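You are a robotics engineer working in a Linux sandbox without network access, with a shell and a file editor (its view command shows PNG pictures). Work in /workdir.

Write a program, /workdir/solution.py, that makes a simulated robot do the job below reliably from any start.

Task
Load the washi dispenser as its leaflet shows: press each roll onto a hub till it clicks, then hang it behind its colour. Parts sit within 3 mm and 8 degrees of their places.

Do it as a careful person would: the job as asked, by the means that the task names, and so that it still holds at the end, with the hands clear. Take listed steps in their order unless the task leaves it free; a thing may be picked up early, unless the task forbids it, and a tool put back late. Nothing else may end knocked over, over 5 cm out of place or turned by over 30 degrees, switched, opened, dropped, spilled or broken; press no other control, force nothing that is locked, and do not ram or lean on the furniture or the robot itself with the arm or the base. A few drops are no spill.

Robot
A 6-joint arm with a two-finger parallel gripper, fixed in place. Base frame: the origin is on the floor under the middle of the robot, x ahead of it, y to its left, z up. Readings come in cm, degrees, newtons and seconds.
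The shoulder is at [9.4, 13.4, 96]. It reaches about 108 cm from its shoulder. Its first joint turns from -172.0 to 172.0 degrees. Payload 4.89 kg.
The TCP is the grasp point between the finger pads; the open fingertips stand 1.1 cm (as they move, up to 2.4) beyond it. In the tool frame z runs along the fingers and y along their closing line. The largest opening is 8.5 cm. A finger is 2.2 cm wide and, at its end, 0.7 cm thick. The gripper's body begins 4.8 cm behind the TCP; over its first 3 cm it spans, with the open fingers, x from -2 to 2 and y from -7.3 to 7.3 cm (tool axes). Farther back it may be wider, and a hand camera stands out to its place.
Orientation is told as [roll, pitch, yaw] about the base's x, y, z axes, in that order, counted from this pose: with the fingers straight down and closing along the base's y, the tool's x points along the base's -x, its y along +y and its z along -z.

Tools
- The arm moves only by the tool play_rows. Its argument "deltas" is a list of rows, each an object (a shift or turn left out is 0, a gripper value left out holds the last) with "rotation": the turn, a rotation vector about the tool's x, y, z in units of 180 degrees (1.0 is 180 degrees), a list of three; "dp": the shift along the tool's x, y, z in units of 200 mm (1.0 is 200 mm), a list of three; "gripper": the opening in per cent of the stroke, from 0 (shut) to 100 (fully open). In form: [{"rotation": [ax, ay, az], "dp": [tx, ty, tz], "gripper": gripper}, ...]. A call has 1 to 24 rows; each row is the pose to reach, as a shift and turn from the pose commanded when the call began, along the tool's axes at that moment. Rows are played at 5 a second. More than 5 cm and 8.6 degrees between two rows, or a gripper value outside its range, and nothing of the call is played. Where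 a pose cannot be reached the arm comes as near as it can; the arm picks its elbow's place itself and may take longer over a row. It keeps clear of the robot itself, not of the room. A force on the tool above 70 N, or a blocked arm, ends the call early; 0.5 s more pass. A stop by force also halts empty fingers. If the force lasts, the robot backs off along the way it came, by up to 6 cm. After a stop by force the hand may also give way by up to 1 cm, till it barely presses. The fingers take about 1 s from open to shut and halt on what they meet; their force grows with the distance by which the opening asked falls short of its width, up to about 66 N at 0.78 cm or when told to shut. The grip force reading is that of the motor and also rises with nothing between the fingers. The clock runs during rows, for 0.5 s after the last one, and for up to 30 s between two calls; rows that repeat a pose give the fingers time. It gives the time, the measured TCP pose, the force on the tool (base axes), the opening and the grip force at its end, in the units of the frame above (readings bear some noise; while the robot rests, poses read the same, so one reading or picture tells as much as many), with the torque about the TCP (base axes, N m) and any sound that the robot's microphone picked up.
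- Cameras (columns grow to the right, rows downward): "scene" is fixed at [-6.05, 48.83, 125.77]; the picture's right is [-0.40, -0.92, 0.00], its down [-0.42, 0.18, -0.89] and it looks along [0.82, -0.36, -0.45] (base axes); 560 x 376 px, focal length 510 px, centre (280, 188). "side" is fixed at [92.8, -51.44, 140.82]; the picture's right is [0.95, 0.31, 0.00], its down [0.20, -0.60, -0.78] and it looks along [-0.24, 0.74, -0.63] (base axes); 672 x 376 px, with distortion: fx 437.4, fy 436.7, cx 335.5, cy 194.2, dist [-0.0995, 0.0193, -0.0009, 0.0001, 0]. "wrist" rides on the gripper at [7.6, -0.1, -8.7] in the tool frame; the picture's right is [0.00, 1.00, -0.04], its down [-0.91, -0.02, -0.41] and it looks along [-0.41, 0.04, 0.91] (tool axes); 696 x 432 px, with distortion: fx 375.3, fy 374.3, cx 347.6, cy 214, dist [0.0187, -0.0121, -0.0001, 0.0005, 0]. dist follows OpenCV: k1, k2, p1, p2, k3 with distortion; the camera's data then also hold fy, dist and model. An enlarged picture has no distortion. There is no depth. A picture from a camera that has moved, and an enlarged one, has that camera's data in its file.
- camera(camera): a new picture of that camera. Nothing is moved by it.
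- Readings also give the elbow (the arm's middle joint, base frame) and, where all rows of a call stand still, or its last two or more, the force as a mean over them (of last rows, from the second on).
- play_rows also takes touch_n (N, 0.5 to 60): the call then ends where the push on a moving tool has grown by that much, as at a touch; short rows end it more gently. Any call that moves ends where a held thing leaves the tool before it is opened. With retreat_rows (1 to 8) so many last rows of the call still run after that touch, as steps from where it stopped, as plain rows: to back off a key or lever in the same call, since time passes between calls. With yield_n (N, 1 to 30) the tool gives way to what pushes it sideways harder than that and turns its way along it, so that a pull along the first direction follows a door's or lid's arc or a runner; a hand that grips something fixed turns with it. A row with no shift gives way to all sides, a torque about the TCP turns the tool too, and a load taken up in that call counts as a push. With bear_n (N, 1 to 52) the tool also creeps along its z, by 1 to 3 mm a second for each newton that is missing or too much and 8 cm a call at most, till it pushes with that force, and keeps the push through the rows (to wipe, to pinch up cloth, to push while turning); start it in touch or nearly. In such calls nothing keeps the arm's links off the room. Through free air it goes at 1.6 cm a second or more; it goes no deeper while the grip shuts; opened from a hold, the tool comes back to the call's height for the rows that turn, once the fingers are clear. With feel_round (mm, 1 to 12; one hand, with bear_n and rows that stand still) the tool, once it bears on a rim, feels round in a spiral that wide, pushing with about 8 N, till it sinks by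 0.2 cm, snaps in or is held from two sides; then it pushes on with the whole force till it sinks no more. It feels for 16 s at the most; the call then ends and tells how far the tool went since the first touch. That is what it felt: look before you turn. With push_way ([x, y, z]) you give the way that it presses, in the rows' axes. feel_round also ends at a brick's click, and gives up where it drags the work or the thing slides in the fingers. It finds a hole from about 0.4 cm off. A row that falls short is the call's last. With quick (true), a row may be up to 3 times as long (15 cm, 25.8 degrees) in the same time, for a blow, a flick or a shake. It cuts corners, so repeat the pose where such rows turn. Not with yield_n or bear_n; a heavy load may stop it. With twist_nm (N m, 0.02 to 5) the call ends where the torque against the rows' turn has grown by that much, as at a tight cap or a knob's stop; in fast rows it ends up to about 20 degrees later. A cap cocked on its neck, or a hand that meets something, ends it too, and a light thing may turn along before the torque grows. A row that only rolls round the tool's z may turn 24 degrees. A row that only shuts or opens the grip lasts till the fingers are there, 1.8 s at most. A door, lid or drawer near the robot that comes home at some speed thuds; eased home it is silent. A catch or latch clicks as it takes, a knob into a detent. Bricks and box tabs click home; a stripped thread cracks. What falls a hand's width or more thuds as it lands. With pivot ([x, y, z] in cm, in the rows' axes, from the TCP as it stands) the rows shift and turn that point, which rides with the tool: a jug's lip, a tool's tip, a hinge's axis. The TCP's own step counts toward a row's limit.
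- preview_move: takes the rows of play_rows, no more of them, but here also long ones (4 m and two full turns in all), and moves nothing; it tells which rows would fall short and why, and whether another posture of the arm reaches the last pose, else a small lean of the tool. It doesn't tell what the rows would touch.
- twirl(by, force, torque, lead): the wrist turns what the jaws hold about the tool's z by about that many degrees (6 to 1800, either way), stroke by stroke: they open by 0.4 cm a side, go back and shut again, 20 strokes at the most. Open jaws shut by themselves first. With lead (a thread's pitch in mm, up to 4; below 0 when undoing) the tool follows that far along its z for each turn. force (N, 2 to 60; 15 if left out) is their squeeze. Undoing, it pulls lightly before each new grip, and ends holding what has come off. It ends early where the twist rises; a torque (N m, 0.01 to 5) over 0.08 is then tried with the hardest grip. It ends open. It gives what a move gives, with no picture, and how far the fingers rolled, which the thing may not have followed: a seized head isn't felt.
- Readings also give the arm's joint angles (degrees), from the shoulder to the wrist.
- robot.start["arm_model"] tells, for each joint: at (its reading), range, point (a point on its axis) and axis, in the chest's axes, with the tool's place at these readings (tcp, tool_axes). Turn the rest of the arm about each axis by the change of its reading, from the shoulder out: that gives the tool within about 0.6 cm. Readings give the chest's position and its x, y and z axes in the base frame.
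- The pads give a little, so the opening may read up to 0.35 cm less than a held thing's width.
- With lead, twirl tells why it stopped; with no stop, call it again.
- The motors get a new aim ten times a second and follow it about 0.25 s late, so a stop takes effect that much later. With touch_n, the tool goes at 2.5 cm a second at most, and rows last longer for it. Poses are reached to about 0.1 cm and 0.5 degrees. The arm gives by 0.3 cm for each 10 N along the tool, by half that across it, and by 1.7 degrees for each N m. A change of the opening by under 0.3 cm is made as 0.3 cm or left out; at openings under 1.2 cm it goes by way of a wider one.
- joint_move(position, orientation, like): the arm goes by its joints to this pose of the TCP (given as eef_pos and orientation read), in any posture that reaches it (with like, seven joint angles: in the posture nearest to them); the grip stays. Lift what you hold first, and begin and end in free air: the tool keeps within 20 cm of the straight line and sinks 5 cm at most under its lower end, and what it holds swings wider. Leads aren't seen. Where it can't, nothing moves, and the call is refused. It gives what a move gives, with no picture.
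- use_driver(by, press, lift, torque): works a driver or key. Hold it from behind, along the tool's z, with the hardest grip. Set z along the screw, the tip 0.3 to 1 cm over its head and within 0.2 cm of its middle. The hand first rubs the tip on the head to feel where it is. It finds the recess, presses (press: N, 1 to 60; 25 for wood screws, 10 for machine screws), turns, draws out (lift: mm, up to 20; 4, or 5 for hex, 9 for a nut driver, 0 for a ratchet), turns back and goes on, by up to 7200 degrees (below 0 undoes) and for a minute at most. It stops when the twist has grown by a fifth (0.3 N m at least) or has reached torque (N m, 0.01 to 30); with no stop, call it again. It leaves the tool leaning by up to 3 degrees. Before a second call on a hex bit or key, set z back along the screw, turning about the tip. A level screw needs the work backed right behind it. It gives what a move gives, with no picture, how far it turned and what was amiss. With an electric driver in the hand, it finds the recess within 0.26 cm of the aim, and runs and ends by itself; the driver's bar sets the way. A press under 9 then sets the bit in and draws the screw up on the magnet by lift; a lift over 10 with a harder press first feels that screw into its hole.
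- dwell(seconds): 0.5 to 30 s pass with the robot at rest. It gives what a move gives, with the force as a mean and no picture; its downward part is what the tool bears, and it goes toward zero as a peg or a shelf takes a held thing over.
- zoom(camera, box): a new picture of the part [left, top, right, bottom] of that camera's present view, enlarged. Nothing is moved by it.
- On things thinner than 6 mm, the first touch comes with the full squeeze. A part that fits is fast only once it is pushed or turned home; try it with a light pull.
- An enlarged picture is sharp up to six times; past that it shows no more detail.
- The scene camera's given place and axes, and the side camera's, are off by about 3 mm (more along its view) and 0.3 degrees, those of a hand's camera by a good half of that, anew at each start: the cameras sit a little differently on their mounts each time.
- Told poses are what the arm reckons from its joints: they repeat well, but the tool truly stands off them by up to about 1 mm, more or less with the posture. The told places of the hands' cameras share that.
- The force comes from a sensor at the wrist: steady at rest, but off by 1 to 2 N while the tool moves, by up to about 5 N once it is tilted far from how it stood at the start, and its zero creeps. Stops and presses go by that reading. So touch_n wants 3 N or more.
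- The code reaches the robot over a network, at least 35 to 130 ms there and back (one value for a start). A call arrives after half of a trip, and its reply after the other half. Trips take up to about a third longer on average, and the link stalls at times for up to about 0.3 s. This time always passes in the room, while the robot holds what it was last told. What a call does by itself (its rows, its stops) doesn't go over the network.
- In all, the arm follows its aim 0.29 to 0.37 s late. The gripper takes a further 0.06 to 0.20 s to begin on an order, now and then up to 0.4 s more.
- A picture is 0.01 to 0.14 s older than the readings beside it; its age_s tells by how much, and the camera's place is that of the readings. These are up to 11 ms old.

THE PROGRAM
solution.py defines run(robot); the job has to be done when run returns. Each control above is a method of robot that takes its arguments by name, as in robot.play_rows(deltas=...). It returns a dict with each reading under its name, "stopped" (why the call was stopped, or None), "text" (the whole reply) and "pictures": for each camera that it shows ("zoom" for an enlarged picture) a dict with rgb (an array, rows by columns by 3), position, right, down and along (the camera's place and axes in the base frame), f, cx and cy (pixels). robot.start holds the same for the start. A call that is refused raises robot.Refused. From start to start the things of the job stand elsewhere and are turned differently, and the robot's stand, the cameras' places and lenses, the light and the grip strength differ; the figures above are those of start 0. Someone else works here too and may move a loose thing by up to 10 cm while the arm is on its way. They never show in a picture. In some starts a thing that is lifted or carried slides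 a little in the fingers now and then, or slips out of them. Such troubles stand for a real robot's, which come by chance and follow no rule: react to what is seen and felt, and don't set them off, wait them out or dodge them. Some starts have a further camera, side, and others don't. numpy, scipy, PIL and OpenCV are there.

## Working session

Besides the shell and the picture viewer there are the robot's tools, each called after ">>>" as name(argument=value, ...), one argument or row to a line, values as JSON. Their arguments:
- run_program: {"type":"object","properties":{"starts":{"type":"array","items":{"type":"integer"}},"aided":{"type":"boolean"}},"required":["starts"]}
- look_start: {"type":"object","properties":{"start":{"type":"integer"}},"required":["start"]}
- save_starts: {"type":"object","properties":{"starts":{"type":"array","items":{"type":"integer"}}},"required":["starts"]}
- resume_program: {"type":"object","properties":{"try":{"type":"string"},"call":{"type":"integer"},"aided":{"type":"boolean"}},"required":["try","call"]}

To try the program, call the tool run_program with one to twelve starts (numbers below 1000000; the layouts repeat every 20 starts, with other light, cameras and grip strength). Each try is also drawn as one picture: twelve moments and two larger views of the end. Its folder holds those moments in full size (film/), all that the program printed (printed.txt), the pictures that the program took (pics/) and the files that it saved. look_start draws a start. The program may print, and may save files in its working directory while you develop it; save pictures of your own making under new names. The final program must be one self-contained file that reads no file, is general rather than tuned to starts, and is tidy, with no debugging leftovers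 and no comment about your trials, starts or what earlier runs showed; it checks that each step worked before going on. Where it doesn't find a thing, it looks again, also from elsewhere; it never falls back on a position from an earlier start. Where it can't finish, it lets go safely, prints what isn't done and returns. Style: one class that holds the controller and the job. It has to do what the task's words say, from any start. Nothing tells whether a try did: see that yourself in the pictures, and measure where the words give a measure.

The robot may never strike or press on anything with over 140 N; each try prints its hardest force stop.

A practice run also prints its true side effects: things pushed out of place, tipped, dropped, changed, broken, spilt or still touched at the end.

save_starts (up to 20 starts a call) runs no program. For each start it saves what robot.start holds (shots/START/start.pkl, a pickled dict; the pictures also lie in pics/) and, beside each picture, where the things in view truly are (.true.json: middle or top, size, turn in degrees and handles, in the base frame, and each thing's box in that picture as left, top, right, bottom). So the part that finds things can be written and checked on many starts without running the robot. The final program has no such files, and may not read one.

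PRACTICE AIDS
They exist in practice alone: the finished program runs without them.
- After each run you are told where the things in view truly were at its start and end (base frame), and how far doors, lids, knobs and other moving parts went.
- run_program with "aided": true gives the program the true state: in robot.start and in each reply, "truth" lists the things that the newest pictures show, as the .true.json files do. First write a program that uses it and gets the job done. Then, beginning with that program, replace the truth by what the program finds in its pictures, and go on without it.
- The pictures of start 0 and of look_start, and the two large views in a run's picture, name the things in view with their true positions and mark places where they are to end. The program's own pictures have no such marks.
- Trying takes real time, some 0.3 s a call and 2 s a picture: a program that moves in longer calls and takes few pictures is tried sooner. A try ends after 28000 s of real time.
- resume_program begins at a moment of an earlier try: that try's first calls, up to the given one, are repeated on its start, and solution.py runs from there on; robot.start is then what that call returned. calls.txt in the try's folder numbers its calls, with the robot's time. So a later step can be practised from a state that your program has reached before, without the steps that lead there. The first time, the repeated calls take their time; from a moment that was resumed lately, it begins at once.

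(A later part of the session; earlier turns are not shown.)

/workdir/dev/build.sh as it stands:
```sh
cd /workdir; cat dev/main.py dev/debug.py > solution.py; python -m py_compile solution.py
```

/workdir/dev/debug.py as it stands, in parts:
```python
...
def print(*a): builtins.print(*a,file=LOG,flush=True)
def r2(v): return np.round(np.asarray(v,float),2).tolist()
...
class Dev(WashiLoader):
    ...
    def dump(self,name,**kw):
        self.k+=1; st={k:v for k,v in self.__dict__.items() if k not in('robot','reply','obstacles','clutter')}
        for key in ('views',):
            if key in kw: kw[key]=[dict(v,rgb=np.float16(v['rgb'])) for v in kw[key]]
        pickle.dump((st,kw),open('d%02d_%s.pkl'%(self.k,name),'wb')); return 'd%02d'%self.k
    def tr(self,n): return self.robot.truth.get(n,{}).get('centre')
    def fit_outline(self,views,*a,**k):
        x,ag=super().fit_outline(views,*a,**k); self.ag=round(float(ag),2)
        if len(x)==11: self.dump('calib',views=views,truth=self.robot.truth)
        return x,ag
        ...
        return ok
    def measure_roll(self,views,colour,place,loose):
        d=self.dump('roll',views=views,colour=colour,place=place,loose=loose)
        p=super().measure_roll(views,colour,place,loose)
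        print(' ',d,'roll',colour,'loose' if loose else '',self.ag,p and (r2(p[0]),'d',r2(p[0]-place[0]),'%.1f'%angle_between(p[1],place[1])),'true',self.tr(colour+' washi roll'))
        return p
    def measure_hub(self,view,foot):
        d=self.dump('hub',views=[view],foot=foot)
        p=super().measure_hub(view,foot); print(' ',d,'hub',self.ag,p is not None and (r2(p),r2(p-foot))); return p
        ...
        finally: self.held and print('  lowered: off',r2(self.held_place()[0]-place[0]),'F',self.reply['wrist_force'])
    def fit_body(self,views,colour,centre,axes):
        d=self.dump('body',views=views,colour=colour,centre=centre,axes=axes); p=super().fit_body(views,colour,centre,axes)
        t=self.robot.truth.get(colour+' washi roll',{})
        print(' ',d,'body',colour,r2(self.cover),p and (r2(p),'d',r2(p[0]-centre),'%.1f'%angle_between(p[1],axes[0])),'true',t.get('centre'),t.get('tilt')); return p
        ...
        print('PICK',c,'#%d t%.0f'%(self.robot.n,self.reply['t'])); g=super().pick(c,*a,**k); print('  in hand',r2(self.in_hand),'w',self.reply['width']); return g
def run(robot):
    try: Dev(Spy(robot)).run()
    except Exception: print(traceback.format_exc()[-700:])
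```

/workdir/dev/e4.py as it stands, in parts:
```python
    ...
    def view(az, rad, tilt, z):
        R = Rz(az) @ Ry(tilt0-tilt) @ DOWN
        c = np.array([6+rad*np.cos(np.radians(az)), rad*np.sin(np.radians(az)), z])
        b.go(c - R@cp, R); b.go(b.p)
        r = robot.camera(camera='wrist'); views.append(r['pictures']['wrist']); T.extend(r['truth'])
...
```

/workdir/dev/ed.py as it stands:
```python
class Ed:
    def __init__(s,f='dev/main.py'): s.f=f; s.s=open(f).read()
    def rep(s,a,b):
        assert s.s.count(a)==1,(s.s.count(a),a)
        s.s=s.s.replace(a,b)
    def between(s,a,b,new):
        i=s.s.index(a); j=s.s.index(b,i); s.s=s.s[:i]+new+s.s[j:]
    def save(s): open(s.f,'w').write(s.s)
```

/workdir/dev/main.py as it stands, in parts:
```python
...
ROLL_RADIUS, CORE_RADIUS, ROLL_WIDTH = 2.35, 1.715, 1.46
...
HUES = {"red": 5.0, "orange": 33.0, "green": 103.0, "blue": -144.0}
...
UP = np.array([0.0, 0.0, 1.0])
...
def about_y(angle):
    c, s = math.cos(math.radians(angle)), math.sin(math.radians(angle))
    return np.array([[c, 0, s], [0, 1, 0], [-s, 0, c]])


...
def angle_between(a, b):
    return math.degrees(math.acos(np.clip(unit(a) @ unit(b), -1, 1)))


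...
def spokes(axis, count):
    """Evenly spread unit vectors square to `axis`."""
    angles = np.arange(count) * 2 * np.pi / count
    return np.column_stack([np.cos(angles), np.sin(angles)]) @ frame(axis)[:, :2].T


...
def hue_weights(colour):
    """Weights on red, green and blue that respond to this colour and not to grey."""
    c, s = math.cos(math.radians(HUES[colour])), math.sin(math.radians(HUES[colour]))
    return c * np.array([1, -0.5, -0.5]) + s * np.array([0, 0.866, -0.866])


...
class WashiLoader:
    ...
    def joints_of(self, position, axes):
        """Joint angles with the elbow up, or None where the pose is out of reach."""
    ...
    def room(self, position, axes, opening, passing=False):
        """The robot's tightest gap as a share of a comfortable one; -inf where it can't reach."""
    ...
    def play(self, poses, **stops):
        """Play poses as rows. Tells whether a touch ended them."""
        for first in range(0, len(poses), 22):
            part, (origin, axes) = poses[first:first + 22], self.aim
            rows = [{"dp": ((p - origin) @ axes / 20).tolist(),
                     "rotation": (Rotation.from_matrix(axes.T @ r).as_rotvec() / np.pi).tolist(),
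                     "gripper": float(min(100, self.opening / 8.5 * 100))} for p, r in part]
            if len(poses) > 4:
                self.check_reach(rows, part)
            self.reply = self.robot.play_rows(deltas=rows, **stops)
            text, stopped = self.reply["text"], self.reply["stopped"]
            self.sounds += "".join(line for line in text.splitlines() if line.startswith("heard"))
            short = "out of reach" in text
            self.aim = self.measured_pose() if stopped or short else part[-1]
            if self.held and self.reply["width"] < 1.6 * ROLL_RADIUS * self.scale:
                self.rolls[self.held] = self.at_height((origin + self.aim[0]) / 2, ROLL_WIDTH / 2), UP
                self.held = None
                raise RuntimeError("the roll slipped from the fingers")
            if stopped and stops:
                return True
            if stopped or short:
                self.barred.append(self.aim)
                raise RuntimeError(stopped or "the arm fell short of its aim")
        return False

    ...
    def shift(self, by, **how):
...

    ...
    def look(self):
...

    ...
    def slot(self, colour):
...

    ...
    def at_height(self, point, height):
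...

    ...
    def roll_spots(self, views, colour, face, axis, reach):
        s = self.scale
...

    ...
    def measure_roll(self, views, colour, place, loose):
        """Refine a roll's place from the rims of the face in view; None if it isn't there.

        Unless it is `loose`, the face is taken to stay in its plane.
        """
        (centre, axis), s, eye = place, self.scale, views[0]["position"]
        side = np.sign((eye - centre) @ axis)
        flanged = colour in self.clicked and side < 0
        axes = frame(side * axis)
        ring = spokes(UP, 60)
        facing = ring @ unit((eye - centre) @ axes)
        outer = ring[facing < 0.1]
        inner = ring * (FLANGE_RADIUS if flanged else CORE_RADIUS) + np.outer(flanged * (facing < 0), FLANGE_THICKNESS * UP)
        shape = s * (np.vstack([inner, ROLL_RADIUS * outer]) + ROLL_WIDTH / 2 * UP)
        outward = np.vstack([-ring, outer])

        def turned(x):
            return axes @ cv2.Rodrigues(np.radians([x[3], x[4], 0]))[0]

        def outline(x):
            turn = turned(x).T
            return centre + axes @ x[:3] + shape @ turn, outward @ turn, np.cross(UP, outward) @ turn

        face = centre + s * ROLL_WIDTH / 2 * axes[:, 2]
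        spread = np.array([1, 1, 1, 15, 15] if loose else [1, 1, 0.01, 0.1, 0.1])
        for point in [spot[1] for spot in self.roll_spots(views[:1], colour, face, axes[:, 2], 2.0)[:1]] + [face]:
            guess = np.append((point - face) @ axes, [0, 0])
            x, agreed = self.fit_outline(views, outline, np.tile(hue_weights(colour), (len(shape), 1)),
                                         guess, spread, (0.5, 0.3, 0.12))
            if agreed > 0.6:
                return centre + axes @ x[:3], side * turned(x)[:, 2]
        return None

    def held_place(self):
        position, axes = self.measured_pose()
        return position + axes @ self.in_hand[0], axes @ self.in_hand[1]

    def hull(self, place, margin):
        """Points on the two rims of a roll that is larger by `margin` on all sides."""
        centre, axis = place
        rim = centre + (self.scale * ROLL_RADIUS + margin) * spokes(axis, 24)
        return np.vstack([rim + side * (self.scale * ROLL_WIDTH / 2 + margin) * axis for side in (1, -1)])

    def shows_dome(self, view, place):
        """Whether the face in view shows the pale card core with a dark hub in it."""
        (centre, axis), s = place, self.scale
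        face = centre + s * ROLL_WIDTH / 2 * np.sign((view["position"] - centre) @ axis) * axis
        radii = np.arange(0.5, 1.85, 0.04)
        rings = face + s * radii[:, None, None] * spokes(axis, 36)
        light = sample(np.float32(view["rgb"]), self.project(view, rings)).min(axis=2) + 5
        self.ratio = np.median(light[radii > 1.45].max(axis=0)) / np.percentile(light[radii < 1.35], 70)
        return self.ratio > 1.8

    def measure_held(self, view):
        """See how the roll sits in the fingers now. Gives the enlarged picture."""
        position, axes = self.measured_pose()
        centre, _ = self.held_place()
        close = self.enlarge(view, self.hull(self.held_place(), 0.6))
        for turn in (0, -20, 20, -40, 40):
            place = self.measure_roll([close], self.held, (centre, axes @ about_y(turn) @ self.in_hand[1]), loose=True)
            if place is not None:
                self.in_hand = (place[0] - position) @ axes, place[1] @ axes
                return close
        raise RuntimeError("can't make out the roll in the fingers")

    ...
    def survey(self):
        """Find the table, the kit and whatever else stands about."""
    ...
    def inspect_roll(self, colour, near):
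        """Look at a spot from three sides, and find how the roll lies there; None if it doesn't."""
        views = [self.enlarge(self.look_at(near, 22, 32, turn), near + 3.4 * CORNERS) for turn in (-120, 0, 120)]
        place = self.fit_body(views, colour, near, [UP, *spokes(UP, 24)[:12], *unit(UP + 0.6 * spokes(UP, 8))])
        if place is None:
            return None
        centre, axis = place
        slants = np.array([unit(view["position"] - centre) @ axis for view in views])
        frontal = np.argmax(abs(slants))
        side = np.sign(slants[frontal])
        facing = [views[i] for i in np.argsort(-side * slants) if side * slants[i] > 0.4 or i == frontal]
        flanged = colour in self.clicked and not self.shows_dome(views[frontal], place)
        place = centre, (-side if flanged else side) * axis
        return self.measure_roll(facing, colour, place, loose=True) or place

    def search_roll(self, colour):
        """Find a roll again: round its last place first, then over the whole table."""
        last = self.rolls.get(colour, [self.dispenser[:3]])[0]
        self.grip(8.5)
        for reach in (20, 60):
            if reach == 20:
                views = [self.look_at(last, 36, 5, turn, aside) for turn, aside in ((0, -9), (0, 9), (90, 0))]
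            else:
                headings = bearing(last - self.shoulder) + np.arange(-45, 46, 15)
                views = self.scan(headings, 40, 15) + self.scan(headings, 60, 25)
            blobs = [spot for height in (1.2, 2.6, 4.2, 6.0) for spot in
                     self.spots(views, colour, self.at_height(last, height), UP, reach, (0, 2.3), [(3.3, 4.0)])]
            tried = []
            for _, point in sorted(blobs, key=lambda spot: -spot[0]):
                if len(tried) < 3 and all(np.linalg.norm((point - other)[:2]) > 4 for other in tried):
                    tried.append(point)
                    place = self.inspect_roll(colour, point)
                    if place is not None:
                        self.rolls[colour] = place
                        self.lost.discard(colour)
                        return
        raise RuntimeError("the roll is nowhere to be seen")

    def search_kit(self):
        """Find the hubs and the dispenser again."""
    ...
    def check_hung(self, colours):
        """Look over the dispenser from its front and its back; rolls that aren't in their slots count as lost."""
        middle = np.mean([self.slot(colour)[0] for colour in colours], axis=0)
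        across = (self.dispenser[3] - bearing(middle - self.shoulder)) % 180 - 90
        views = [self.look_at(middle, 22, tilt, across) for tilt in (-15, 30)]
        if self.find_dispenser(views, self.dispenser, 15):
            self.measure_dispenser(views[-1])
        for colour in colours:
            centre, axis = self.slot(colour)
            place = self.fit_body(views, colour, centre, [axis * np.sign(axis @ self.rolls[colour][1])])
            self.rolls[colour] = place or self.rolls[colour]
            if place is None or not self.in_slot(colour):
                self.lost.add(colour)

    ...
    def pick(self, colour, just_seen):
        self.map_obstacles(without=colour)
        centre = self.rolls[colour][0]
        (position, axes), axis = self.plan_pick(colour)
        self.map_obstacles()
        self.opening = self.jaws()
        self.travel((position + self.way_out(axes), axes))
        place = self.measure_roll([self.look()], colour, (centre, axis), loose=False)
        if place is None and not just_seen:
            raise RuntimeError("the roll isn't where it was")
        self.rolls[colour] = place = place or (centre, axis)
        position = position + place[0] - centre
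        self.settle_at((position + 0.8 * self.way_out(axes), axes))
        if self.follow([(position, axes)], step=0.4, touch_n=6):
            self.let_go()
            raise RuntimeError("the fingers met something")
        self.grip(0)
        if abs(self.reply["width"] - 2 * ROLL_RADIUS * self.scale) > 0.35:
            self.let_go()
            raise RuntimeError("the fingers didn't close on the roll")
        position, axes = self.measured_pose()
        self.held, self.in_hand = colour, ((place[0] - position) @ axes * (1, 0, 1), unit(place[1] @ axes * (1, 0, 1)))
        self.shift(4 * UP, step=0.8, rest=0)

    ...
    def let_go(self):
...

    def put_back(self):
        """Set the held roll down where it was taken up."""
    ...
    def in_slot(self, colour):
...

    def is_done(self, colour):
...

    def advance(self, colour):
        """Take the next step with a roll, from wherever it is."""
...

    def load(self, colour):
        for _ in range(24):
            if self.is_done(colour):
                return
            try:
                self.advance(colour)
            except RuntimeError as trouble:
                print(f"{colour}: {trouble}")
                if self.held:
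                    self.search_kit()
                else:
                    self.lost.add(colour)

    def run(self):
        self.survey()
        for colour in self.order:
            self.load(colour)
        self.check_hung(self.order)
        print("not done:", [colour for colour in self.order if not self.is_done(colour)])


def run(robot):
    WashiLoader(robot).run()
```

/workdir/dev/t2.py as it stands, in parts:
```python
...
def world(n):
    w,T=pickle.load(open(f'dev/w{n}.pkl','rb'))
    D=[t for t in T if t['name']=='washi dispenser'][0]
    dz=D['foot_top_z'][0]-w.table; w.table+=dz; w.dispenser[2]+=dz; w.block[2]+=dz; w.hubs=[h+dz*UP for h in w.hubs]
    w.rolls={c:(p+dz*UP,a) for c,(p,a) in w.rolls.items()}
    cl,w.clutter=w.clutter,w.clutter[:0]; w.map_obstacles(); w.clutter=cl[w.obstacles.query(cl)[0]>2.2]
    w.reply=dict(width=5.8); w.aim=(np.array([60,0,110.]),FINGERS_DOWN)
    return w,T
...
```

```bash
cd /workdir; python - <<'E'
import sys; sys.path.insert(0,'dev')
from ed import Ed
e=Ed()
e.rep("self.rolls[self.held] = self.at_height((origin + self.aim[0]) / 2, ROLL_WIDTH / 2), UP",
      "centre, axis = self.held_place()\n                self.rolls[self.held] = self.at_height(centre, ROLL_RADIUS), axis")
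e.between("    def measure_roll(","        flanged = colour in self.clicked and side < 0","""    def face_in_view(self, view, place):
        centre, axis = place
        return centre + self.scale * ROLL_WIDTH / 2 * np.sign((view["position"] - centre) @ axis) * axis

    def fit_face(self, views, colour, place, loose):
        \"\"\"Fit the rims of the face in view. Unless the roll is `loose`, the face stays in its plane.\"\"\"
        (centre, axis), s, eye = place, self.scale, views[0]["position"]
        side = np.sign((eye - centre) @ axis)
""")
e.between("        face = centre + s * ROLL_WIDTH / 2 * axes[:, 2]","    def held_place","""        spread = np.array([1, 1, 1, 15, 15] if loose else [1, 1, 0.01, 0.1, 0.1])
        x, agreed = self.fit_outline(views, outline, np.tile(hue_weights(colour), (len(shape), 1)),
                                     np.zeros(5), spread, (0.5, 0.3, 0.2, 0.12))
        return (centre + axes @ x[:3], side * turned(x)[:, 2]), agreed

    def measure_roll(self, views, colour, guesses, loose):
        \"\"\"A roll's exact place, from guesses with the likeliest first; None if it isn't there.\"\"\"
        best, most = None, 0.6
        for rank, (centre, axis) in enumerate(guesses):
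            face = self.face_in_view(views[0], (centre, axis))
            for point in [spot[1] for spot in self.roll_spots(views[:1], colour, face, axis, 2.0)[:1]] + [face]:
                place, agreed = self.fit_face(views, colour, (centre + point - face, axis), loose)
                if agreed > 0.9:
                    return place
                if agreed - 0.01 * rank > most:
                    best, most = place, agreed - 0.01 * rank
        return best

""")
e.rep("""        (centre, axis), s = place, self.scale
        face = centre + s * ROLL_WIDTH / 2 * np.sign((view["position"] - centre) @ axis) * axis
        radii = np.arange(0.5, 1.85, 0.04)
        rings = face + s * radii[:, None, None] * spokes(axis, 36)
""","""        radii = np.arange(0.5, 1.85, 0.04)
        rings = self.face_in_view(view, place) + self.scale * radii[:, None, None] * spokes(place[1], 36)
""")
e.between("        for turn in (0, -20, 20, -40, 40):","    def fit_body","""        guesses = [(centre, axes @ about_y(turn) @ self.in_hand[1]) for turn in (0, -15, 15, -30, 30, -45, 45)]
        place = self.measure_roll([close], self.held, guesses, loose=True)
        if place is None:
            raise RuntimeError("can't make out the roll in the fingers")
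        self.in_hand = (place[0] - position) @ axes, place[1] @ axes
        return close

""")
e.rep("self.measure_roll(facing, colour, place, loose=True)","self.measure_roll(facing, colour, [place], loose=True)")
e.rep("""        place = self.measure_roll([self.look()], colour, (centre, axis), loose=False)
        if place is None and not just_seen:
""","""        hangs = self.in_slot(colour)
        place = None if hangs else self.measure_roll([self.look()], colour, [(centre, axis)], loose=False)
        if place is None and not (just_seen or hangs):
""")
e.rep("""                        self.rolls[colour] = place
                        self.lost.discard(colour)
""","""                        self.note_place(colour, place)
                        self.lost.discard(colour)
""")
e.rep("""            self.rolls[colour] = place or self.rolls[colour]
            if place is None or not self.in_slot(colour):
""","""            self.note_place(colour, place or self.rolls[colour])
            if place is None or not self.in_slot(colour):
""")
e.rep("""    def search_roll(self""","""    def note_place(self, colour, place):
        \"\"\"Keep where a roll was seen. In its slot, the notches tell its place better than the pictures do.\"\"\"
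        last_axis = self.rolls.get(colour, place)[1]
        self.rolls[colour] = place
        if colour in self.clicked and self.in_slot(colour):
            centre, along = self.slot(colour)
            self.rolls[colour] = centre, math.copysign(1, along @ last_axis) * along

    def search_roll(self""")
e.rep("sorted(blobs, key=lambda spot: -spot[0]):","sorted(blobs, key=lambda spot: np.linalg.norm(spot[1] - last) / (5 * reach) - spot[0]):")
e.rep("self.fit_body(views, colour, centre, [axis * np.sign(axis @ self.rolls[colour][1])])","self.fit_body(views, colour, centre, [axis])")
e.between("    def load(self","\n\ndef run(robot)","""    def load(self, colour):
        \"\"\"Work on a roll till it hangs, or till the same trouble keeps coming back.\"\"\"
        troubles, failed = [], False
        for _ in range(24):
            if self.is_done(colour) or (troubles and troubles.count(troubles[-1]) > 3):
                break
            try:
                if failed and self.held:
                    self.search_kit()
                failed = False
                self.advance(colour)
            except (RuntimeError, self.robot.Refused) as trouble:
                print(f"{colour}: {trouble}")
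                troubles.append(str(trouble))
                failed = True
                if not self.held:
                    self.lost.add(colour)
        if self.held:
            self.put_back()

    def withdraw(self):
        \"\"\"Leave the hand empty and clear of the work.\"\"\"
        if self.held:
            self.shift((self.table - self.aim[0][2]) * UP, step=0.5, touch_n=5)
            self.let_go()
        if self.room(self.aim[0] + 8 * UP, self.aim[1], self.reply["width"]) > 0:
            self.shift(8 * UP)

    def run(self):
        try:
            self.survey()
            for _ in range(2):
                if not all(map(self.is_done, self.order)):
                    for colour in self.order:
                        self.load(colour)
                    self.check_hung(self.order)
        except (RuntimeError, self.robot.Refused) as trouble:
            print(f"stopping: {trouble}")
        try:
            self.withdraw()
        except (RuntimeError, self.robot.Refused) as trouble:
            print(f"the hand could not be withdrawn: {trouble}")
        left = [colour for colour in HUES if not self.is_done(colour)]
        print(f"not done: the rolls {', '.join(left)} are not hung" if left else "all four rolls are hung")
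""")
e.save()
d=Ed('dev/debug.py')
d.between("    def measure_roll","    def measure_hub","""    def fit_face(self,*a):
        p,ag=super().fit_face(*a); self.best=max(self.best,round(float(ag),2)); return p,ag
    def measure_roll(self,views,colour,guesses,loose):
        d=self.dump('roll',views=views,colour=colour,guesses=guesses,loose=loose); self.best=0; place=guesses[0]
        p=super().measure_roll(views,colour,guesses,loose)
        print(' ',d,'roll',colour,'loose' if loose else '',self.best,p and (r2(p[0]),'d',r2(p[0]-place[0]),'%.1f'%angle_between(p[1],place[1])),'true',self.tr(colour+' washi roll'))
        return p
""")
d.rep("""            odd=[""","""            if name=='preview_move':
                if 'fall short' in rep['text']: print('   #%d PREVIEW'%s.n,rep['text'][:200])
                return rep
            odd=[""")
d.save()
t=Ed('dev/t2.py'); t.rep("w.reply=dict(width=5.8)","w.barred=[]; w.joint_numbers=range(6); w.reply={'width':5.8,'joint angles':np.zeros(6)}")
t.rep("        w.aim=p\n","        w.aim=p; w.reply['joint angles']=w.joints_of(*p)\n"); t.save()
E
(python dev/t2.py 0 2 > dev/a.txt 2>&1 & python dev/t2.py 1 2 > dev/b.txt 2>&1; wait); sort -n dev/a.txt dev/b.txt
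```

```text
20 1.3/10 0.9/65/172 | 1.5/0 0.9/65/172 | 1.5/0 0.9/65/172 | 1.5/0 1.0/65/172 route 42 t 14
21 1.4/0 0.9/65/172 | 1.5/0 1.0/65/172 | 1.5/0 1.0/65/172 | 1.4/0 1.0/65/172 route 42 t 14
22 1.4/0 1.1/65/180 | 1.5/0 1.3/65/180 | 1.5/0 1.1/65/180 | 1.5/0 1.2/65/180 route 41 t 15
23 1.1/30 0.9/70/172 | 1.5/0 1.0/65/172 | 1.4/10 0.9/70/172 | 1.5/0 0.5/70/180 route 48 t 14
24 1.4/0 0.9/65/180 | 1.5/0 1.1/65/180 | 1.4/10 1.0/65/180 | 1.5/0 1.1/60/180 route 37 t 14
25 1.4/0 0.7/60/172 | 1.4/10 0.7/55/172 | 1.4/0 0.7/70/164 | 1.4/10 0.7/60/164 route 44 t 15
26 1.4/0 1.0/65/172 | 1.5/0 1.1/65/180 | 1.4/10 1.0/65/172 | 1.5/0 1.1/65/180 route 26 t 14
27 1.4/0 0.9/65/172 | 1.5/0 1.0/65/180 | 1.4/10 0.9/60/180 | 1.5/0 0.3/65/180 route 22 t 15
28 1.4/0 1.0/65/172 | 1.5/0 1.0/65/172 | 1.5/0 1.0/65/172 | 1.5/0 1.0/65/172 route 47 t 16
29 1.4/0 1.0/65/180 | 1.5/0 1.2/65/180 | 1.5/0 1.1/65/180 | 1.5/0 1.2/65/180 route 42 t 16
30 1.4/0 1.0/65/172 | 1.5/0 1.0/65/180 | 1.5/0 1.0/65/172 | 1.5/0 1.0/65/180 route 27 t 16
31 1.2/20 0.5/70/164 | 1.5/0 0.6/70/164 | green NOHANG | blue NOHANG route 47 t 13
32 1.4/0 0.9/70/180 | 1.5/0 1.1/65/180 | 1.5/0 1.0/65/172 | 1.4/0 1.1/65/180 route 41 t 12
33 1.4/0 1.0/65/172 | 1.5/0 1.1/65/180 | 1.3/10 1.0/65/172 | 1.2/20 1.1/65/180 route 32 t 13
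34 1.4/0 0.9/70/172 | 1.4/10 0.9/65/172 | green NOHANG | blue NOHANG route 25 t 14
35 1.4/0 1.0/65/180 | 1.5/0 1.2/65/180 | 1.5/0 1.1/65/180 | 1.5/0 1.2/65/180 route 44 t 14
36 1.3/10 0.9/65/172 | 1.5/0 1.0/65/180 | 1.5/0 1.0/65/172 | 1.5/0 1.0/60/180 route 35 t 14
37 1.4/0 0.9/70/172 | 1.5/0 1.1/65/180 | 1.5/0 1.0/65/172 | 1.5/0 1.1/65/180 route 37 t 15
38 1.4/0 0.9/65/172 | 1.5/0 1.0/65/172 | 1.5/0 1.0/65/172 | 1.3/10 1.0/65/172 route 28 t 15
39 1.4/0 0.9/70/172 | 1.5/0 0.9/65/172 | 1.4/10 0.9/65/172 | 1.5/0 0.7/70/180 route 33 t 15
```

```bash
cd /workdir; cat > dev/rep.py <<'E'
import sys,glob,re
lim=int(sys.argv[2]) if len(sys.argv)>2 else 8
for f in sorted(glob.glob(f'runs/{sys.argv[1]}*/log.txt')):
    L=open(f).read().splitlines(); ts=re.findall(r' t(\d+)','\n'.join(L))
    print('==',f[5:-8],L[-1][:60] if L else '','t',ts[-1:],[l[:110] for l in L if l.startswith('calib') and not re.match(r'calib True (1.0|0.9)',l)] or ''); n=0
    for i,l in enumerate(L):
        m=re.search(r'(roll \w+ (loose)?|hub|disp) ([01](\.\d+)?)',l); sl=re.search(r"loose.*'d', \[(.*?)\], '(.*?)'",l)
        odd=(m and float(m.group(3))<0.7) or (sl and (max(abs(float(v)) for v in sl.group(1).split(','))>0.3 or float(sl.group(2))>3))
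        if odd or re.match(r'(red|orange|green|blue|stopping):|.*Error|INJECT',l) or 'thud' in l or 'reach' in l or 'PREVIEW' in l or re.match(r'  dome 1\.[3-9]',l):
            n+=1
            if n<=lim: print('  ',i,re.sub(r' +',' ',l.strip().replace("'",''))[:130])
E
sh dev/build.sh
```

```text
(no output)
```

>>> run_program(
  starts=[3,4,5,7,11,14],
  aided=true,
)

```text
start 3: the program ran to its end; ended at 496 s after 375 calls; force stops 0; side effects: none; picture: runs/017_start3/film.png
truly, at the start (base frame, cm): washi dispenser middle [79.0, 16.9, 75.4], turned -8.0 degrees; tape hub middle [54.7, 21.5, 75.4], turned -79.0 degrees; tape hub middle [55.9, 29.4, 75.4], turned -132.0 degrees; tape hub middle [62.6, 20.3, 75.4], turned 67.0 degrees; tape hub middle [63.7, 28.2, 75.4], turned 68.0 degrees; red washi roll middle [108.1, -2.4, 73.5], turned -176.0 degrees; orange washi roll middle [93.0, 7.8, 73.5], turned 169.0 degrees; green washi roll middle [97.5, 12.9, 73.5], turned 112.0 degrees; blue washi roll middle [80.7, 2.9, 73.5], turned 136.0 degrees
truly, at the end (base frame, cm): washi dispenser middle [79.0, 16.9, 75.4], turned -8.0 degrees; tape hub middle [74.6, 18.7, 77.0], turned -98.0 degrees; tape hub middle [80.8, 17.9, 77.0], turned 82.0 degrees; tape hub middle [77.6, 18.3, 77.0], turned -97.0 degrees; tape hub middle [83.8, 17.5, 77.0], turned 83.0 degrees; red washi roll middle [74.6, 18.7, 77.0], turned 82.0 degrees; orange washi roll middle [77.6, 18.3, 77.0], turned 83.0 degrees; green washi roll middle [80.8, 17.9, 77.0], turned -98.0 degrees; blue washi roll middle [83.8, 17.5, 77.0], turned -97.0 degrees; hub block middle [59.3, 24.9, 73.7], turned -8.0 degrees; dispenser leaflet middle [104.9, 31.3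, 85.3], turned -47.0 degrees; letter o block middle [56.4, 44.4, 74.3], turned -18.0 degrees

start 4: the program ran to its end; ended at 51 s after 49 calls; force stops 0; side effects: none; picture: runs/017_start4/film.png
truly, at the start (base frame, cm): washi dispenser middle [35.6, -52.9, 75.8], turned -41.0 degrees; tape hub middle [29.4, -27.3, 75.8], turned 64.0 degrees; tape hub middle [37.5, -29.0, 75.8], turned -46.0 degrees; tape hub middle [27.7, -35.3, 75.8], turned 165.0 degrees; tape hub middle [35.7, -37.1, 75.8], turned -81.0 degrees; red washi roll middle [28.2, -73.4, 73.8], turned 62.0 degrees; orange washi roll middle [22.5, -79.9, 73.8], turned -150.0 degrees; green washi roll middle [49.6, -85.2, 73.8], turned 120.0 degrees; blue washi roll middle [23.6, -66.4, 73.8], turned 137.0 degrees; letter o block middle [53.7, -18.2, 74.5], turned -103.0 degrees; hub block middle [32.6, -32.2, 74.0], turned -102.0 degrees; dispenser leaflet middle [65.2, -47.3, 86.7], turned -78.0 degrees; locking collar middle [43.4, -6.4, 73.6], turned -117.0 degrees; letter r block middle [53.0, -4.3, 74.4], turned -101.0 degrees; letter v block middle [54.3, 5.6, 74.5], turned -95.0 degrees
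truly, at the end (base frame, cm): washi dispenser middle [35.6, -52.9, 75.8], turned -41.0 degrees; tape hub middle [29.4, -27.3, 75.8], turned 64.0 degrees; tape hub middle [37.5, -29.0, 75.8], turned -46.0 degrees; tape hub middle [27.7, -35.3, 75.8], turned 165.0 degrees; tape hub middle [35.7, -37.1, 75.8], turned -81.0 degrees; red washi roll middle [28.2, -73.4, 73.8], turned 62.0 degrees; orange washi roll middle [22.5, -79.9, 73.8], turned -150.0 degrees; green washi roll middle [49.6, -85.2, 73.8], turned 120.0 degrees; blue washi roll middle [23.6, -66.4, 73.8], turned 137.0 degrees

start 5: the program ran to its end; ended at 448 s after 341 calls; force stops 0; side effects: none; picture: runs/017_start5/film.png
truly, at the start (base frame, cm): washi dispenser middle [62.6, 34.0, 76.4], turned 17.0 degrees; tape hub middle [37.0, 35.2, 76.4], turned -164.0 degrees; tape hub middle [37.5, 43.3, 76.4], turned 149.0 degrees; tape hub middle [45.1, 34.7, 76.4], turned 169.0 degrees; tape hub middle [45.6, 42.8, 76.4], turned 81.0 degrees; red washi roll middle [80.3, 31.2, 74.5], turned 150.0 degrees; orange washi roll middle [90.3, 41.5, 74.5], turned -11.0 degrees; green washi roll middle [80.0, 42.3, 74.5], turned -171.0 degrees; blue washi roll middle [84.7, 47.7, 74.5], turned -138.0 degrees; hub block middle [41.3, 39.0, 74.7], turned -3.0 degrees
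truly, at the end (base frame, cm): washi dispenser middle [62.6, 34.0, 76.4], turned 17.0 degrees; tape hub middle [60.7, 34.7, 78.0], turned 107.0 degrees; tape hub middle [66.8, 36.7, 78.0], turned -72.0 degrees; tape hub middle [57.8, 33.8, 78.0], turned 107.0 degrees; tape hub middle [63.8, 35.7, 78.0], turned -73.0 degrees; red washi roll middle [57.8, 33.8, 78.0], turned -73.0 degrees; orange washi roll middle [60.7, 34.7, 78.0], turned 107.0 degrees; green washi roll middle [63.8, 35.7, 78.0], turned -73.0 degrees; blue washi roll middle [66.8, 36.7, 78.0], turned -72.0 degrees; hub block middle [41.3, 39.0, 74.7], turned -3.0 degrees; dispenser leaflet middle [54.7, 67.2, 88.1], turned -18.0 degrees

start 7: the program ran to its end; ended at 482 s after 363 calls; force stops 0; side effects: none; picture: runs/017_start7/film.png
truly, at the start (base frame, cm): washi dispenser middle [76.5, -13.7, 75.2], turned 36.0 degrees; tape hub middle [58.5, 2.2, 75.2], turned -115.0 degrees; tape hub middle [65.3, 6.4, 75.2], turned -36.0 degrees; tape hub middle [62.7, -4.6, 75.2], turned -143.0 degrees; tape hub middle [69.5, -0.4, 75.2], turned -138.0 degrees; red washi roll middle [78.5, -33.5, 73.3], turned 124.0 degrees; orange washi roll middle [87.6, -32.4, 73.3], turned -25.0 degrees; green washi roll middle [94.1, -26.9, 73.3], turned -91.0 degrees; blue washi roll middle [89.1, -16.4, 73.3], turned 133.0 degrees; hub block middle [64.0, 0.9, 73.5], turned -59.0 degrees
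truly, at the end (base frame, cm): washi dispenser middle [76.5, -13.7, 75.2], turned 36.0 degrees; tape hub middle [74.4, -13.6, 76.8], turned 126.0 degrees; tape hub middle [76.9, -11.8, 76.8], turned 127.0 degrees; tape hub middle [72.1, -15.4, 76.8], turned 127.0 degrees; tape hub middle [79.5, -9.9, 76.8], turned 127.0 degrees; red washi roll middle [72.1, -15.4, 76.8], turned 127.0 degrees; orange washi roll middle [74.4, -13.6, 76.8], turned -54.0 degrees; green washi roll middle [76.9, -11.8, 76.8], turned -53.0 degrees; blue washi roll middle [79.5, -9.9, 76.8], turned 127.0 degrees; dispenser leaflet middle [94.0, 4.5, 86.3], turned -50.0 degrees; hub block middle [64.1, 0.9, 73.5], turned -59.0 degrees

start 11: the program ran to its end; ended at 572 s after 425 calls; force stops 0; side effects: none; picture: runs/017_start11/film.png
truly, at the start (base frame, cm): washi dispenser middle [79.8, -8.0, 75.0], turned -14.0 degrees; tape hub middle [63.3, 8.4, 75.0], turned -120.0 degrees; tape hub middle [70.1, 12.3, 75.0], turned 178.0 degrees; tape hub middle [67.2, 1.6, 75.0], turned -76.0 degrees; tape hub middle [73.9, 5.5, 75.0], turned -75.0 degrees; red washi roll middle [101.5, -23.1, 73.2], turned 127.0 degrees; orange washi roll middle [91.0, -18.4, 73.2], turned -49.0 degrees; green washi roll middle [82.9, -26.8, 73.2], turned -143.0 degrees; blue washi roll middle [93.7, -31.6, 73.2], turned 148.0 degrees; hub block middle [68.6, 6.9, 73.3], turned -60.0 degrees; locking collar middle [43.6, 27.5, 72.9], turned -86.0 degrees; letter o block middle [51.0, 34.6, 73.8], turned -54.0 degrees; letter r block middle [47.9, 40.9, 73.9], turned -64.0 degrees
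truly, at the end (base frame, cm): washi dispenser middle [79.8, -8.4, 75.0], turned -15.0 degrees; tape hub middle [78.6, -6.8, 76.5], turned 75.0 degrees; tape hub middle [81.6, -7.6, 76.5], turned 75.0 degrees; tape hub middle [75.8, -6.1, 76.5], turned -106.0 degrees; tape hub middle [84.4, -8.4, 76.5], turned -105.0 degrees; red washi roll middle [75.9, -6.1, 76.5], turned -106.0 degrees; orange washi roll middle [78.6, -6.8, 76.5], turned -105.0 degrees; green washi roll middle [81.6, -7.6, 76.5], turned 75.0 degrees; blue washi roll middle [84.5, -8.5, 76.5], turned 75.0 degrees; hub block middle [68.7, 7.0, 73.3], turned -61.0 degrees; dispenser leaflet middle [98.0, 12.7, 86.7], turned -53.0 degrees

start 14: the program ran to its end; ended at 543 s after 397 calls; force stops 0; side effects: none; picture: runs/017_start14/film.png
truly, at the start (base frame, cm): washi dispenser middle [68.9, -16.2, 76.0], turned 47.0 degrees; tape hub middle [45.3, -7.6, 76.0], turned -70.0 degrees; tape hub middle [52.0, -3.8, 76.0], turned 36.0 degrees; tape hub middle [49.0, -14.4, 76.0], turned -122.0 degrees; tape hub middle [55.8, -10.6, 76.0], turned -78.0 degrees; red washi roll middle [86.0, -38.3, 74.1], turned 130.0 degrees; orange washi roll middle [95.4, -25.3, 74.1], turned 155.0 degrees; green washi roll middle [73.3, -26.5, 74.1], turned 56.0 degrees; blue washi roll middle [66.2, -33.7, 74.1], turned 166.0 degrees; letter o block middle [54.4, 20.9, 74.9], turned -108.0 degrees; letter r block middle [47.5, 26.8, 74.9], turned -6.0 degrees; locking collar middle [40.4, 17.9, 73.9], turned -75.0 degrees; dispenser leaflet middle [75.4, 5.3, 86.4], turned -50.0 degrees; letter v block middle [40.3, 33.3, 74.8], turned -84.0 degrees; hub block middle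 [50.5, -9.1, 74.3], turned -61.0 degrees; type holder middle [35.2, 44.2, 74.7], turned -97.0 degrees
truly, at the end (base frame, cm): washi dispenser middle [68.9, -16.2, 76.0], turned 47.0 degrees; tape hub middle [66.9, -16.5, 77.5], turned -43.0 degrees; tape hub middle [71.1, -12.0, 77.5], turned -43.0 degrees; tape hub middle [65.0, -18.7, 77.5], turned 137.0 degrees; tape hub middle [69.0, -14.3, 77.5], turned -43.0 degrees; red washi roll middle [65.0, -18.7, 77.5], turned -43.0 degrees; orange washi roll middle [66.9, -16.5, 77.5], turned 137.0 degrees; green washi roll middle [69.0, -14.3, 77.5], turned -43.0 degrees; blue washi roll middle [71.1, -12.0, 77.5], turned -43.0 degrees; dispenser leaflet middle [75.4, 5.3, 86.4], turned -50.0 degrees; hub block middle [50.6, -9.1, 74.3], turned -61.0 degrees
```

```bash
cd /workdir; python dev/rep.py 017; cat runs/017_start4/log.txt | cut -c1-250; tail -32 runs/017_start11/log.txt | cut -c1-150
```

```text
== 017_start11 all four rolls are hung t ['553'] 
   27 orange: the fingers didnt close on the roll
== 017_start14 all four rolls are hung t ['522'] 
== 017_start3 all four rolls are hung t ['477'] 
== 017_start4 not done: the rolls red, orange, green, blue are not hung t [] 
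   0 stopping: no free way for the arm
== 017_start5 all four rolls are hung t ['429'] 
== 017_start7 all four rolls are hung t ['462'] 
   35 d20 roll orange 0.67 ([58.73, 2.42, 75.09], d, [0.24, 0.17, 0.0], 0.0) true [58.7, 2.2, 75.2]
   71 d36 roll blue 0.58 None true [69.6, -0.5, 75.2]
   72 blue: the roll isnt where it was
   77 d39 roll blue 0.67 ([69.65, -0.41, 75.1], d, [0.07, 0.06, 0.0], 0.0) true [69.6, -0.5, 75.2]
stopping: no free way for the arm
not done: the rolls red, orange, green, blue are not hung
PICK blue #324 t435
  d40 roll blue  0.96 ([93.72, -31.58, 73.2], 'd', [0.11, 0.04, 0.0], '0.0') true [93.7, -31.6, 73.2]
  in hand [[-0.04, -0.0, 1.92], [0.17, -0.0, -0.99]] w 4.4
  d41 roll blue loose 1.0 ([74.47, 7.27, 87.02], 'd', [0.02, 0.02, 0.03], '0.3') true [74.4, 7.2, 86.9]
  d42 hub 1.0 ([74.09, 5.51, 74.18], [0.21, 0.05, -0.0])
   #345 t466 ['heard: snap'] stopped in row 16: TOUCH F [0.0, -0.1, 0.4] w 4.4
  lowered: off [-0.02, -0.01, 0.06] F [0.0, -0.1, 0.4]
PICK blue #349 t471
  d43 roll blue  0.96 ([74.01, 5.42, 75.05], 'd', [-0.09, -0.08, 0.0], '0.0') true [74.0, 5.5, 75.0]
  in hand [[-0.87, 0.0, 1.39], [0.86, 0.0, -0.5]] w 4.35
  d44 roll blue loose 1.0 ([84.66, -8.19, 83.05], 'd', [0.01, -0.02, 0.05], '0.6') true [84.6, -8.2, 82.9]
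  dome 2.79
  d45 disp 1.0 [-0.08, 0.03, 0.03, -0.04]
   #373 t508 [] stopped in row 19: TOUCH F [-0.5, -0.3, -0.2] w 4.35
   #375 t509 ['heard: snap'] stopped in row 5: TOUCH; F [-0.7, 0.2, 0.9] w 4.35
  lowered: off [0.11, -0.0, 0.17] F [-0.7, 0.2, 0.9]
  d46 disp 1.0 [0.08, -0.05, -0.02, -0.1]
  d47 body blue [0.56, -0.4] ([[84.62, -8.12, 76.41], [0.97, -0.26, 0.0]], 'd', [0.05, 0.11, -0.04], '0.3') true [84.5, -8.2, 76.5] 90
PICK blue #385 t520
  in hand [[-0.04, -0.0, 1.06], [-0.99, 0.0, 0.17]] w 4.35
  d48 roll blue loose 0.93 ([84.65, -8.27, 83.23], 'd', [0.08, -0.04, 0.27], '2.3') true [84.6, -8.3, 83.2]
  d49 disp 0.94 [-0.06, -0.19, 0.04, -0.57]
   #406 t553 ['heard: pop'] stopped in row 20: TOUCH F [0.7, -0.1, 0.5] w 4.35
  lowered: off [0.04, 0.0, 0.04] F [0.7, -0.1, 0.5]
  d50 disp 1.0 [-0.11, 0.0, -0.02, 0.12]
  d51 body blue [0.55, -0.4] ([[84.69, -8.4, 76.38], [0.96, -0.26, 0.05]], 'd', [0.13, 0.08, -0.07], '2.9') true [84.5, -8.5, 76.5] 90
  d52 disp 1.0 [0.0, -0.03, 0.01, 0.4]
  d53 body red [0.52, -0.39] ([[75.91, -6.05, 76.33], [0.96, -0.27, -0.01]], 'd', [0.11, 0.04, -0.15], '0.6') true [75.9, -6.1, 76.5] 90
  d54 body orange [0.42, -0.4] ([[78.51, -6.69, 76.25], [0.97, -0.25, -0.02]], 'd', [-0.22, 0.2, -0.23], '1.3') true [78.6, -6.8, 76.5] 90
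  d55 body green [0.54, -0.4] ([[81.65, -7.57, 76.34], [0.96, -0.27, 0.01]], 'd', [0.01, 0.11, -0.13], '0.7') true [81.6, -7.6, 76.5] 90
  d56 body blue [0.5, -0.4] ([[84.78, -8.45, 76.44], [0.96, -0.27, 0.08]], 'd', [0.22, 0.03, -0.04], '4.9') true [84.5, -8.5, 76.5] 90
all four rolls are hung
```

```bash
cd /workdir; grep -E "heard|PICK" runs/017_start11/log.txt | cut -c1-110; grep -h -o "heard: [a-z ,]*" runs/0*/log.txt | sort | uniq -c; grep -c "heard" runs/017*/log.txt runs/013_start11/log.txt; sed -n 384,410p runs/017_start11/calls.txt | cut -c1-100
```

```text
PICK red #82 t89
   #102 t125 ['heard: snap'] stopped in row 16: TOUCH F [-0.8, 0.7, 0.2] w 4.4
PICK red #106 t130
   #130 t168 ['heard: pop'] stopped in row 19: TOUCH F [-0.8, 0.7, -0.9] w 4.4
PICK orange #140 t179
PICK orange #176 t229
   #195 t256 ['heard: snap'] stopped in row 15: TOUCH F [0.0, 0.0, -0.1] w 4.4
PICK orange #199 t262
PICK green #237 t313
   #257 t342 ['heard: snap'] stopped in row 15: TOUCH F [0.4, -0.1, 0.2] w 4.4
PICK green #261 t347
PICK green #293 t391
   #314 t424 ['heard: pop'] stopped in row 19: TOUCH F [0.3, 0.4, 0.5] w 4.4
PICK blue #324 t435
   #345 t466 ['heard: snap'] stopped in row 16: TOUCH F [0.0, -0.1, 0.4] w 4.4
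PICK blue #349 t471
   #375 t509 ['heard: snap'] stopped in row 5: TOUCH; F [-0.7, 0.2, 0.9] w 4.35
PICK blue #385 t520
   #406 t553 ['heard: pop'] stopped in row 20: TOUCH F [0.7, -0.1, 0.5] w 4.35
      7 heard: pop
     49 heard: snap
      1 heard: thud
      1 heard: thud, thud
runs/017_start11/log.txt:8
runs/017_start14/log.txt:4
runs/017_start3/log.txt:4
runs/017_start4/log.txt:0
runs/017_start5/log.txt:4
runs/017_start7/log.txt:4
runs/013_start11/log.txt:8
384 520.3 s camera
385 520.7 s zoom
386 521.5 s preview_move
387 525.1 s play_rows
388 526.6 s play_rows
389 528.1 s play_rows
390 529.6 s play_rows
391 529.7 s preview_move
392 534.2 s play_rows
393 536.4 s play_rows
394 536.5 s preview_move
395 538.6 s play_rows
396 538.8 s preview_move
397 543.9 s play_rows
398 544.0 s preview_move
399 545.7 s play_rows
400 545.8 s camera
401 545.9 s zoom
402 546.2 s zoom
403 546.3 s preview_move
404 548.0 s play_rows
405 548.1 s preview_move
406 552.7 s play_rows
407 554.1 s play_rows
408 554.2 s preview_move
409 556.9 s play_rows
410 557.1 s preview_move
```

```bash
cd /workdir; grep -E "heard|PICK|TOUCH|lowered" runs/013_start11/log.txt | cut -c1-110; python - <<'E'
import pickle,glob
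st,kw=pickle.load(open(glob.glob('runs/017_start11/d*calib.pkl')[0],'rb'))
for k in ('tape hub','red washi roll','washi dispenser'): print(kw['truth'].get(k))
E
sed -n 120,135p runs/017_start11/calls.txt | tr '\n' ';'; ls runs/017_start11 | grep -v pkl
```

```text
PICK red #54 t86
   #69 t124 ['heard: snap'] stopped in row 16: TOUCH F [-0.9, 0.9, 0.0] w 4.4
  lowered: off [-0.05, 0.02, 0.03] F [-0.9, 0.9, 0.0]
PICK red #72 t130
   #88 t161 ['heard: pop'] stopped in row 18: TOUCH F [-0.1, 0.1, -0.6] w 4.4
   #89 t162 [] stopped in row 5: TOUCH; F [0.1, 0.6, -1.4] w 4.4
  lowered: off [0.11, 0.06, 0.27] F [0.1, 0.6, -1.4]
PICK orange #96 t173
   #110 t202 ['heard: snap'] stopped in row 16: TOUCH F [-0.3, 0.1, -0.1] w 4.35
  lowered: off [0.05, 0.02, 0.08] F [-0.3, 0.1, -0.1]
PICK orange #113 t207
   #128 t237 ['heard: pop'] stopped in row 18: TOUCH F [-0.5, 0.8, -1.4] w 4.35
   #129 t238 ['heard: snap'] stopped in row 4: TOUCH; F [-0.4, 0.8, -1.2] w 4.35
   #130 t240 ['heard: pop'] stopped in row 4: TOUCH; F [0.0, 0.8, -0.7] w 4.35
  lowered: off [0.02, 0.06, 0.29] F [0.0, 0.8, -0.7]
PICK green #137 t251
   #152 t281 ['heard: snap'] stopped in row 16: TOUCH F [0.0, 0.0, 0.1] w 4.45
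  lowered: off [0.04, -0.03, 0.06] F [0.0, 0.0, 0.1]
PICK green #155 t286
   #173 t326 [] stopped in row 18: TOUCH F [-0.5, 0.2, -1.2] w 4.35
   #174 t328 [] stopped in row 5: TOUCH; F [0.7, 0.5, -1.7] w 4.35
   #175 t329 [] stopped in row 5: TOUCH; F [-0.3, 0.8, -0.1] w 4.35
  lowered: off [0.0, 0.03, 0.2] F [-0.3, 0.8, -0.1]
PICK blue #182 t340
   #197 t370 ['heard: snap'] stopped in row 16: TOUCH F [0.1, 0.6, 0.6] w 4.4
  lowered: off [-0.04, -0.07, -0.0] F [0.1, 0.6, 0.6]
PICK blue #200 t375
   #215 t405 [] stopped in row 20: TOUCH F [-0.5, -0.3, 0.4] w 4.4
  lowered: off [0.01, 0.02, 0.09] F [-0.5, -0.3, 0.4]
PICK blue #222 t416
{'name': 'tape hub', 'centre': [73.9, 5.5, 75.0], 'size': [3.5, 3.5, 2.7], 'yaw': -75.0, 'tilt': 0, 'foot_top_z': [73.6, 76.4]}
{'name': 'red washi roll', 'centre': [101.5, -23.1, 73.2], 'size': [4.4, 4.4, 1.4], 'yaw': 127.0, 'tilt': 0, 'foot_top_z': [72.5, 73.8]}
{'name': 'washi dispenser', 'centre': [79.8, -8.0, 75.0], 'size': [13.2, 9.2, 5.1], 'yaw': -14.0, 'tilt': 0, 'foot_top_z': [72.5, 77.6]}
120 152.5 s preview_move;121 157.5 s play_rows;122 157.6 s preview_move;123 161.3 s play_rows;124 161.4 s camera;125 161.5 s zoom;126 161.7 s zoom;127 161.8 s preview_move;128 163.5 s play_rows;129 163.6 s preview_move;130 167.9 s play_rows;131 169.4 s play_rows;132 169.5 s preview_move;133 172.0 s play_rows;134 172.1 s preview_move;135 176.0 s play_rows;calls.txt
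film
film.png
log.txt
pics
printed.txt
solution.py
```

```bash
cd /workdir; cat > solution.py <<'E'
import numpy as np
from scipy.spatial.transform import Rotation
def run(robot):
    r=robot.start
    A=Rotation.from_euler('xyz',r['orientation'],degrees=True).as_matrix()@np.diag([-1.,1,-1])
    def mv(d,n=1):
        d=np.array(d,float)
        return robot.play_rows(deltas=[{'dp':(d@A/20*(i+1)/n).tolist()} for i in range(n)]+[{'dp':(d@A/20).tolist()}]*3)
    z0=r['eef_pos'][2]; mv([0,0,-2.4],10); h=1.8
    for i in range(26):
        st=0.2 if h>0.65 else 0.07
        r=mv([0,0,-st]); h-=st
        print('%.2f'%h,r['eef_pos'],r['wrist_force'],[l for l in r['text'].splitlines() if 'heard' in l] or '')
        if r['wrist_force'][2]>20: break
E
```

```text
(no output)
```

>>> resume_program(
  try="017_start11",
  call=128,
)

```text
start 11: the program ran to its end; ended at 205 s after 27 calls; force stops 0; side effects: washi stand is still touched; washi roll0 is still touched; picture: runs/018_start11/film.png
truly, at the start (base frame, cm): washi dispenser middle [79.8, -8.0, 75.0], turned -14.0 degrees; tape hub middle [63.3, 8.4, 75.0], turned -120.0 degrees; tape hub middle [70.1, 12.3, 75.0], turned 178.0 degrees; tape hub middle [67.2, 1.6, 75.0], turned -76.0 degrees; tape hub middle [73.9, 5.5, 75.0], turned -75.0 degrees; red washi roll middle [101.5, -23.1, 73.2], turned 127.0 degrees; orange washi roll middle [91.0, -18.4, 73.2], turned -49.0 degrees; green washi roll middle [82.9, -26.8, 73.2], turned -143.0 degrees; blue washi roll middle [93.7, -31.6, 73.2], turned 148.0 degrees; hub block middle [68.6, 6.9, 73.3], turned -60.0 degrees; locking collar middle [43.6, 27.5, 72.9], turned -86.0 degrees; letter o block middle [51.0, 34.6,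 73.8], turned -54.0 degrees; letter r block middle [47.9, 40.9, 73.9], turned -64.0 degrees
truly, at the end (base frame, cm): washi dispenser middle [79.8, -8.1, 75.0], turned -14.0 degrees; tape hub middle [63.3, 8.4, 75.0], turned -120.0 degrees; tape hub middle [70.1, 12.3, 75.0], turned 178.0 degrees; tape hub middle [75.8, -5.8, 76.5], turned -104.0 degrees; tape hub middle [73.9, 5.5, 75.0], turned -75.0 degrees; red washi roll middle [75.8, -5.7, 76.5], turned -104.0 degrees; orange washi roll middle [91.0, -18.4, 73.2], turned -49.0 degrees; green washi roll middle [82.9, -26.8, 73.2], turned -143.0 degrees; blue washi roll middle [93.7, -31.6, 73.2], turned 148.0 degrees; hub block middle [68.6, 6.9, 73.3], turned -60.0 degrees; dispenser leaflet middle [98.0, 12.7, 86.7], turned -53.0 degrees
1.60 [77.07, -5.83, 78.89] [-0.4, 0.7, -0.2] 
1.40 [77.05, -5.83, 78.67] [-0.6, 0.7, -0.4] 
1.20 [77.04, -5.84, 78.46] [-1.8, 1.0, -0.6] 
1.00 [77.03, -5.81, 78.25] [-1.1, 1.0, -1.5] 
0.80 [77.0, -5.9, 78.07] [-1.3, 0.7, -0.7] 
0.60 [77.03, -5.86, 77.9] [-0.3, 2.0, 0.3] 
0.53 [77.03, -5.86, 77.9] [0.0, 2.0, 0.2] 
0.46 [77.02, -5.84, 77.82] [-0.3, 1.5, 0.4] 
0.39 [77.05, -5.79, 77.75] [0.1, 1.5, 0.2] 
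0.32 [77.05, -5.8, 77.74] [-0.7, 3.4, 2.0] 
0.25 [77.04, -5.83, 77.65] [-0.8, 3.7, 2.1] 
0.18 [77.04, -5.83, 77.65] [-0.8, 3.7, 2.3] 
0.11 [77.04, -5.8, 77.53] [-1.0, 2.4, 1.3] 
0.04 [77.04, -5.8, 77.53] [-0.5, 2.2, 1.1] 
-0.03 [77.04, -5.8, 77.48] [-1.9, 4.0, 3.3] 
-0.10 [77.04, -5.8, 77.45] [-2.1, 4.1, 4.4] 
-0.17 [77.07, -5.8, 77.38] [-1.0, 3.6, 5.3] 
-0.24 [77.07, -5.8, 77.38] [-1.3, 3.6, 5.5] 
-0.31 [77.07, -5.79, 77.38] [0.8, 1.5, 6.4] 
-0.38 [77.07, -5.79, 77.38] [-0.3, 1.3, 8.8] 
-0.45 [77.07, -5.79, 77.37] [-0.3, 1.0, 8.9] 
-0.52 [77.07, -5.79, 77.37] [-0.8, 1.1, 11.3] 
-0.59 [77.08, -5.79, 77.37] [-0.8, 1.4, 13.6] 
-0.66 [77.08, -5.79, 77.37] [-1.5, 1.3, 12.9] 
-0.73 [77.08, -5.79, 77.36] [-2.0, 1.2, 15.8] 
-0.80 [77.08, -5.79, 77.36] [-2.6, 1.0, 18.5]
```

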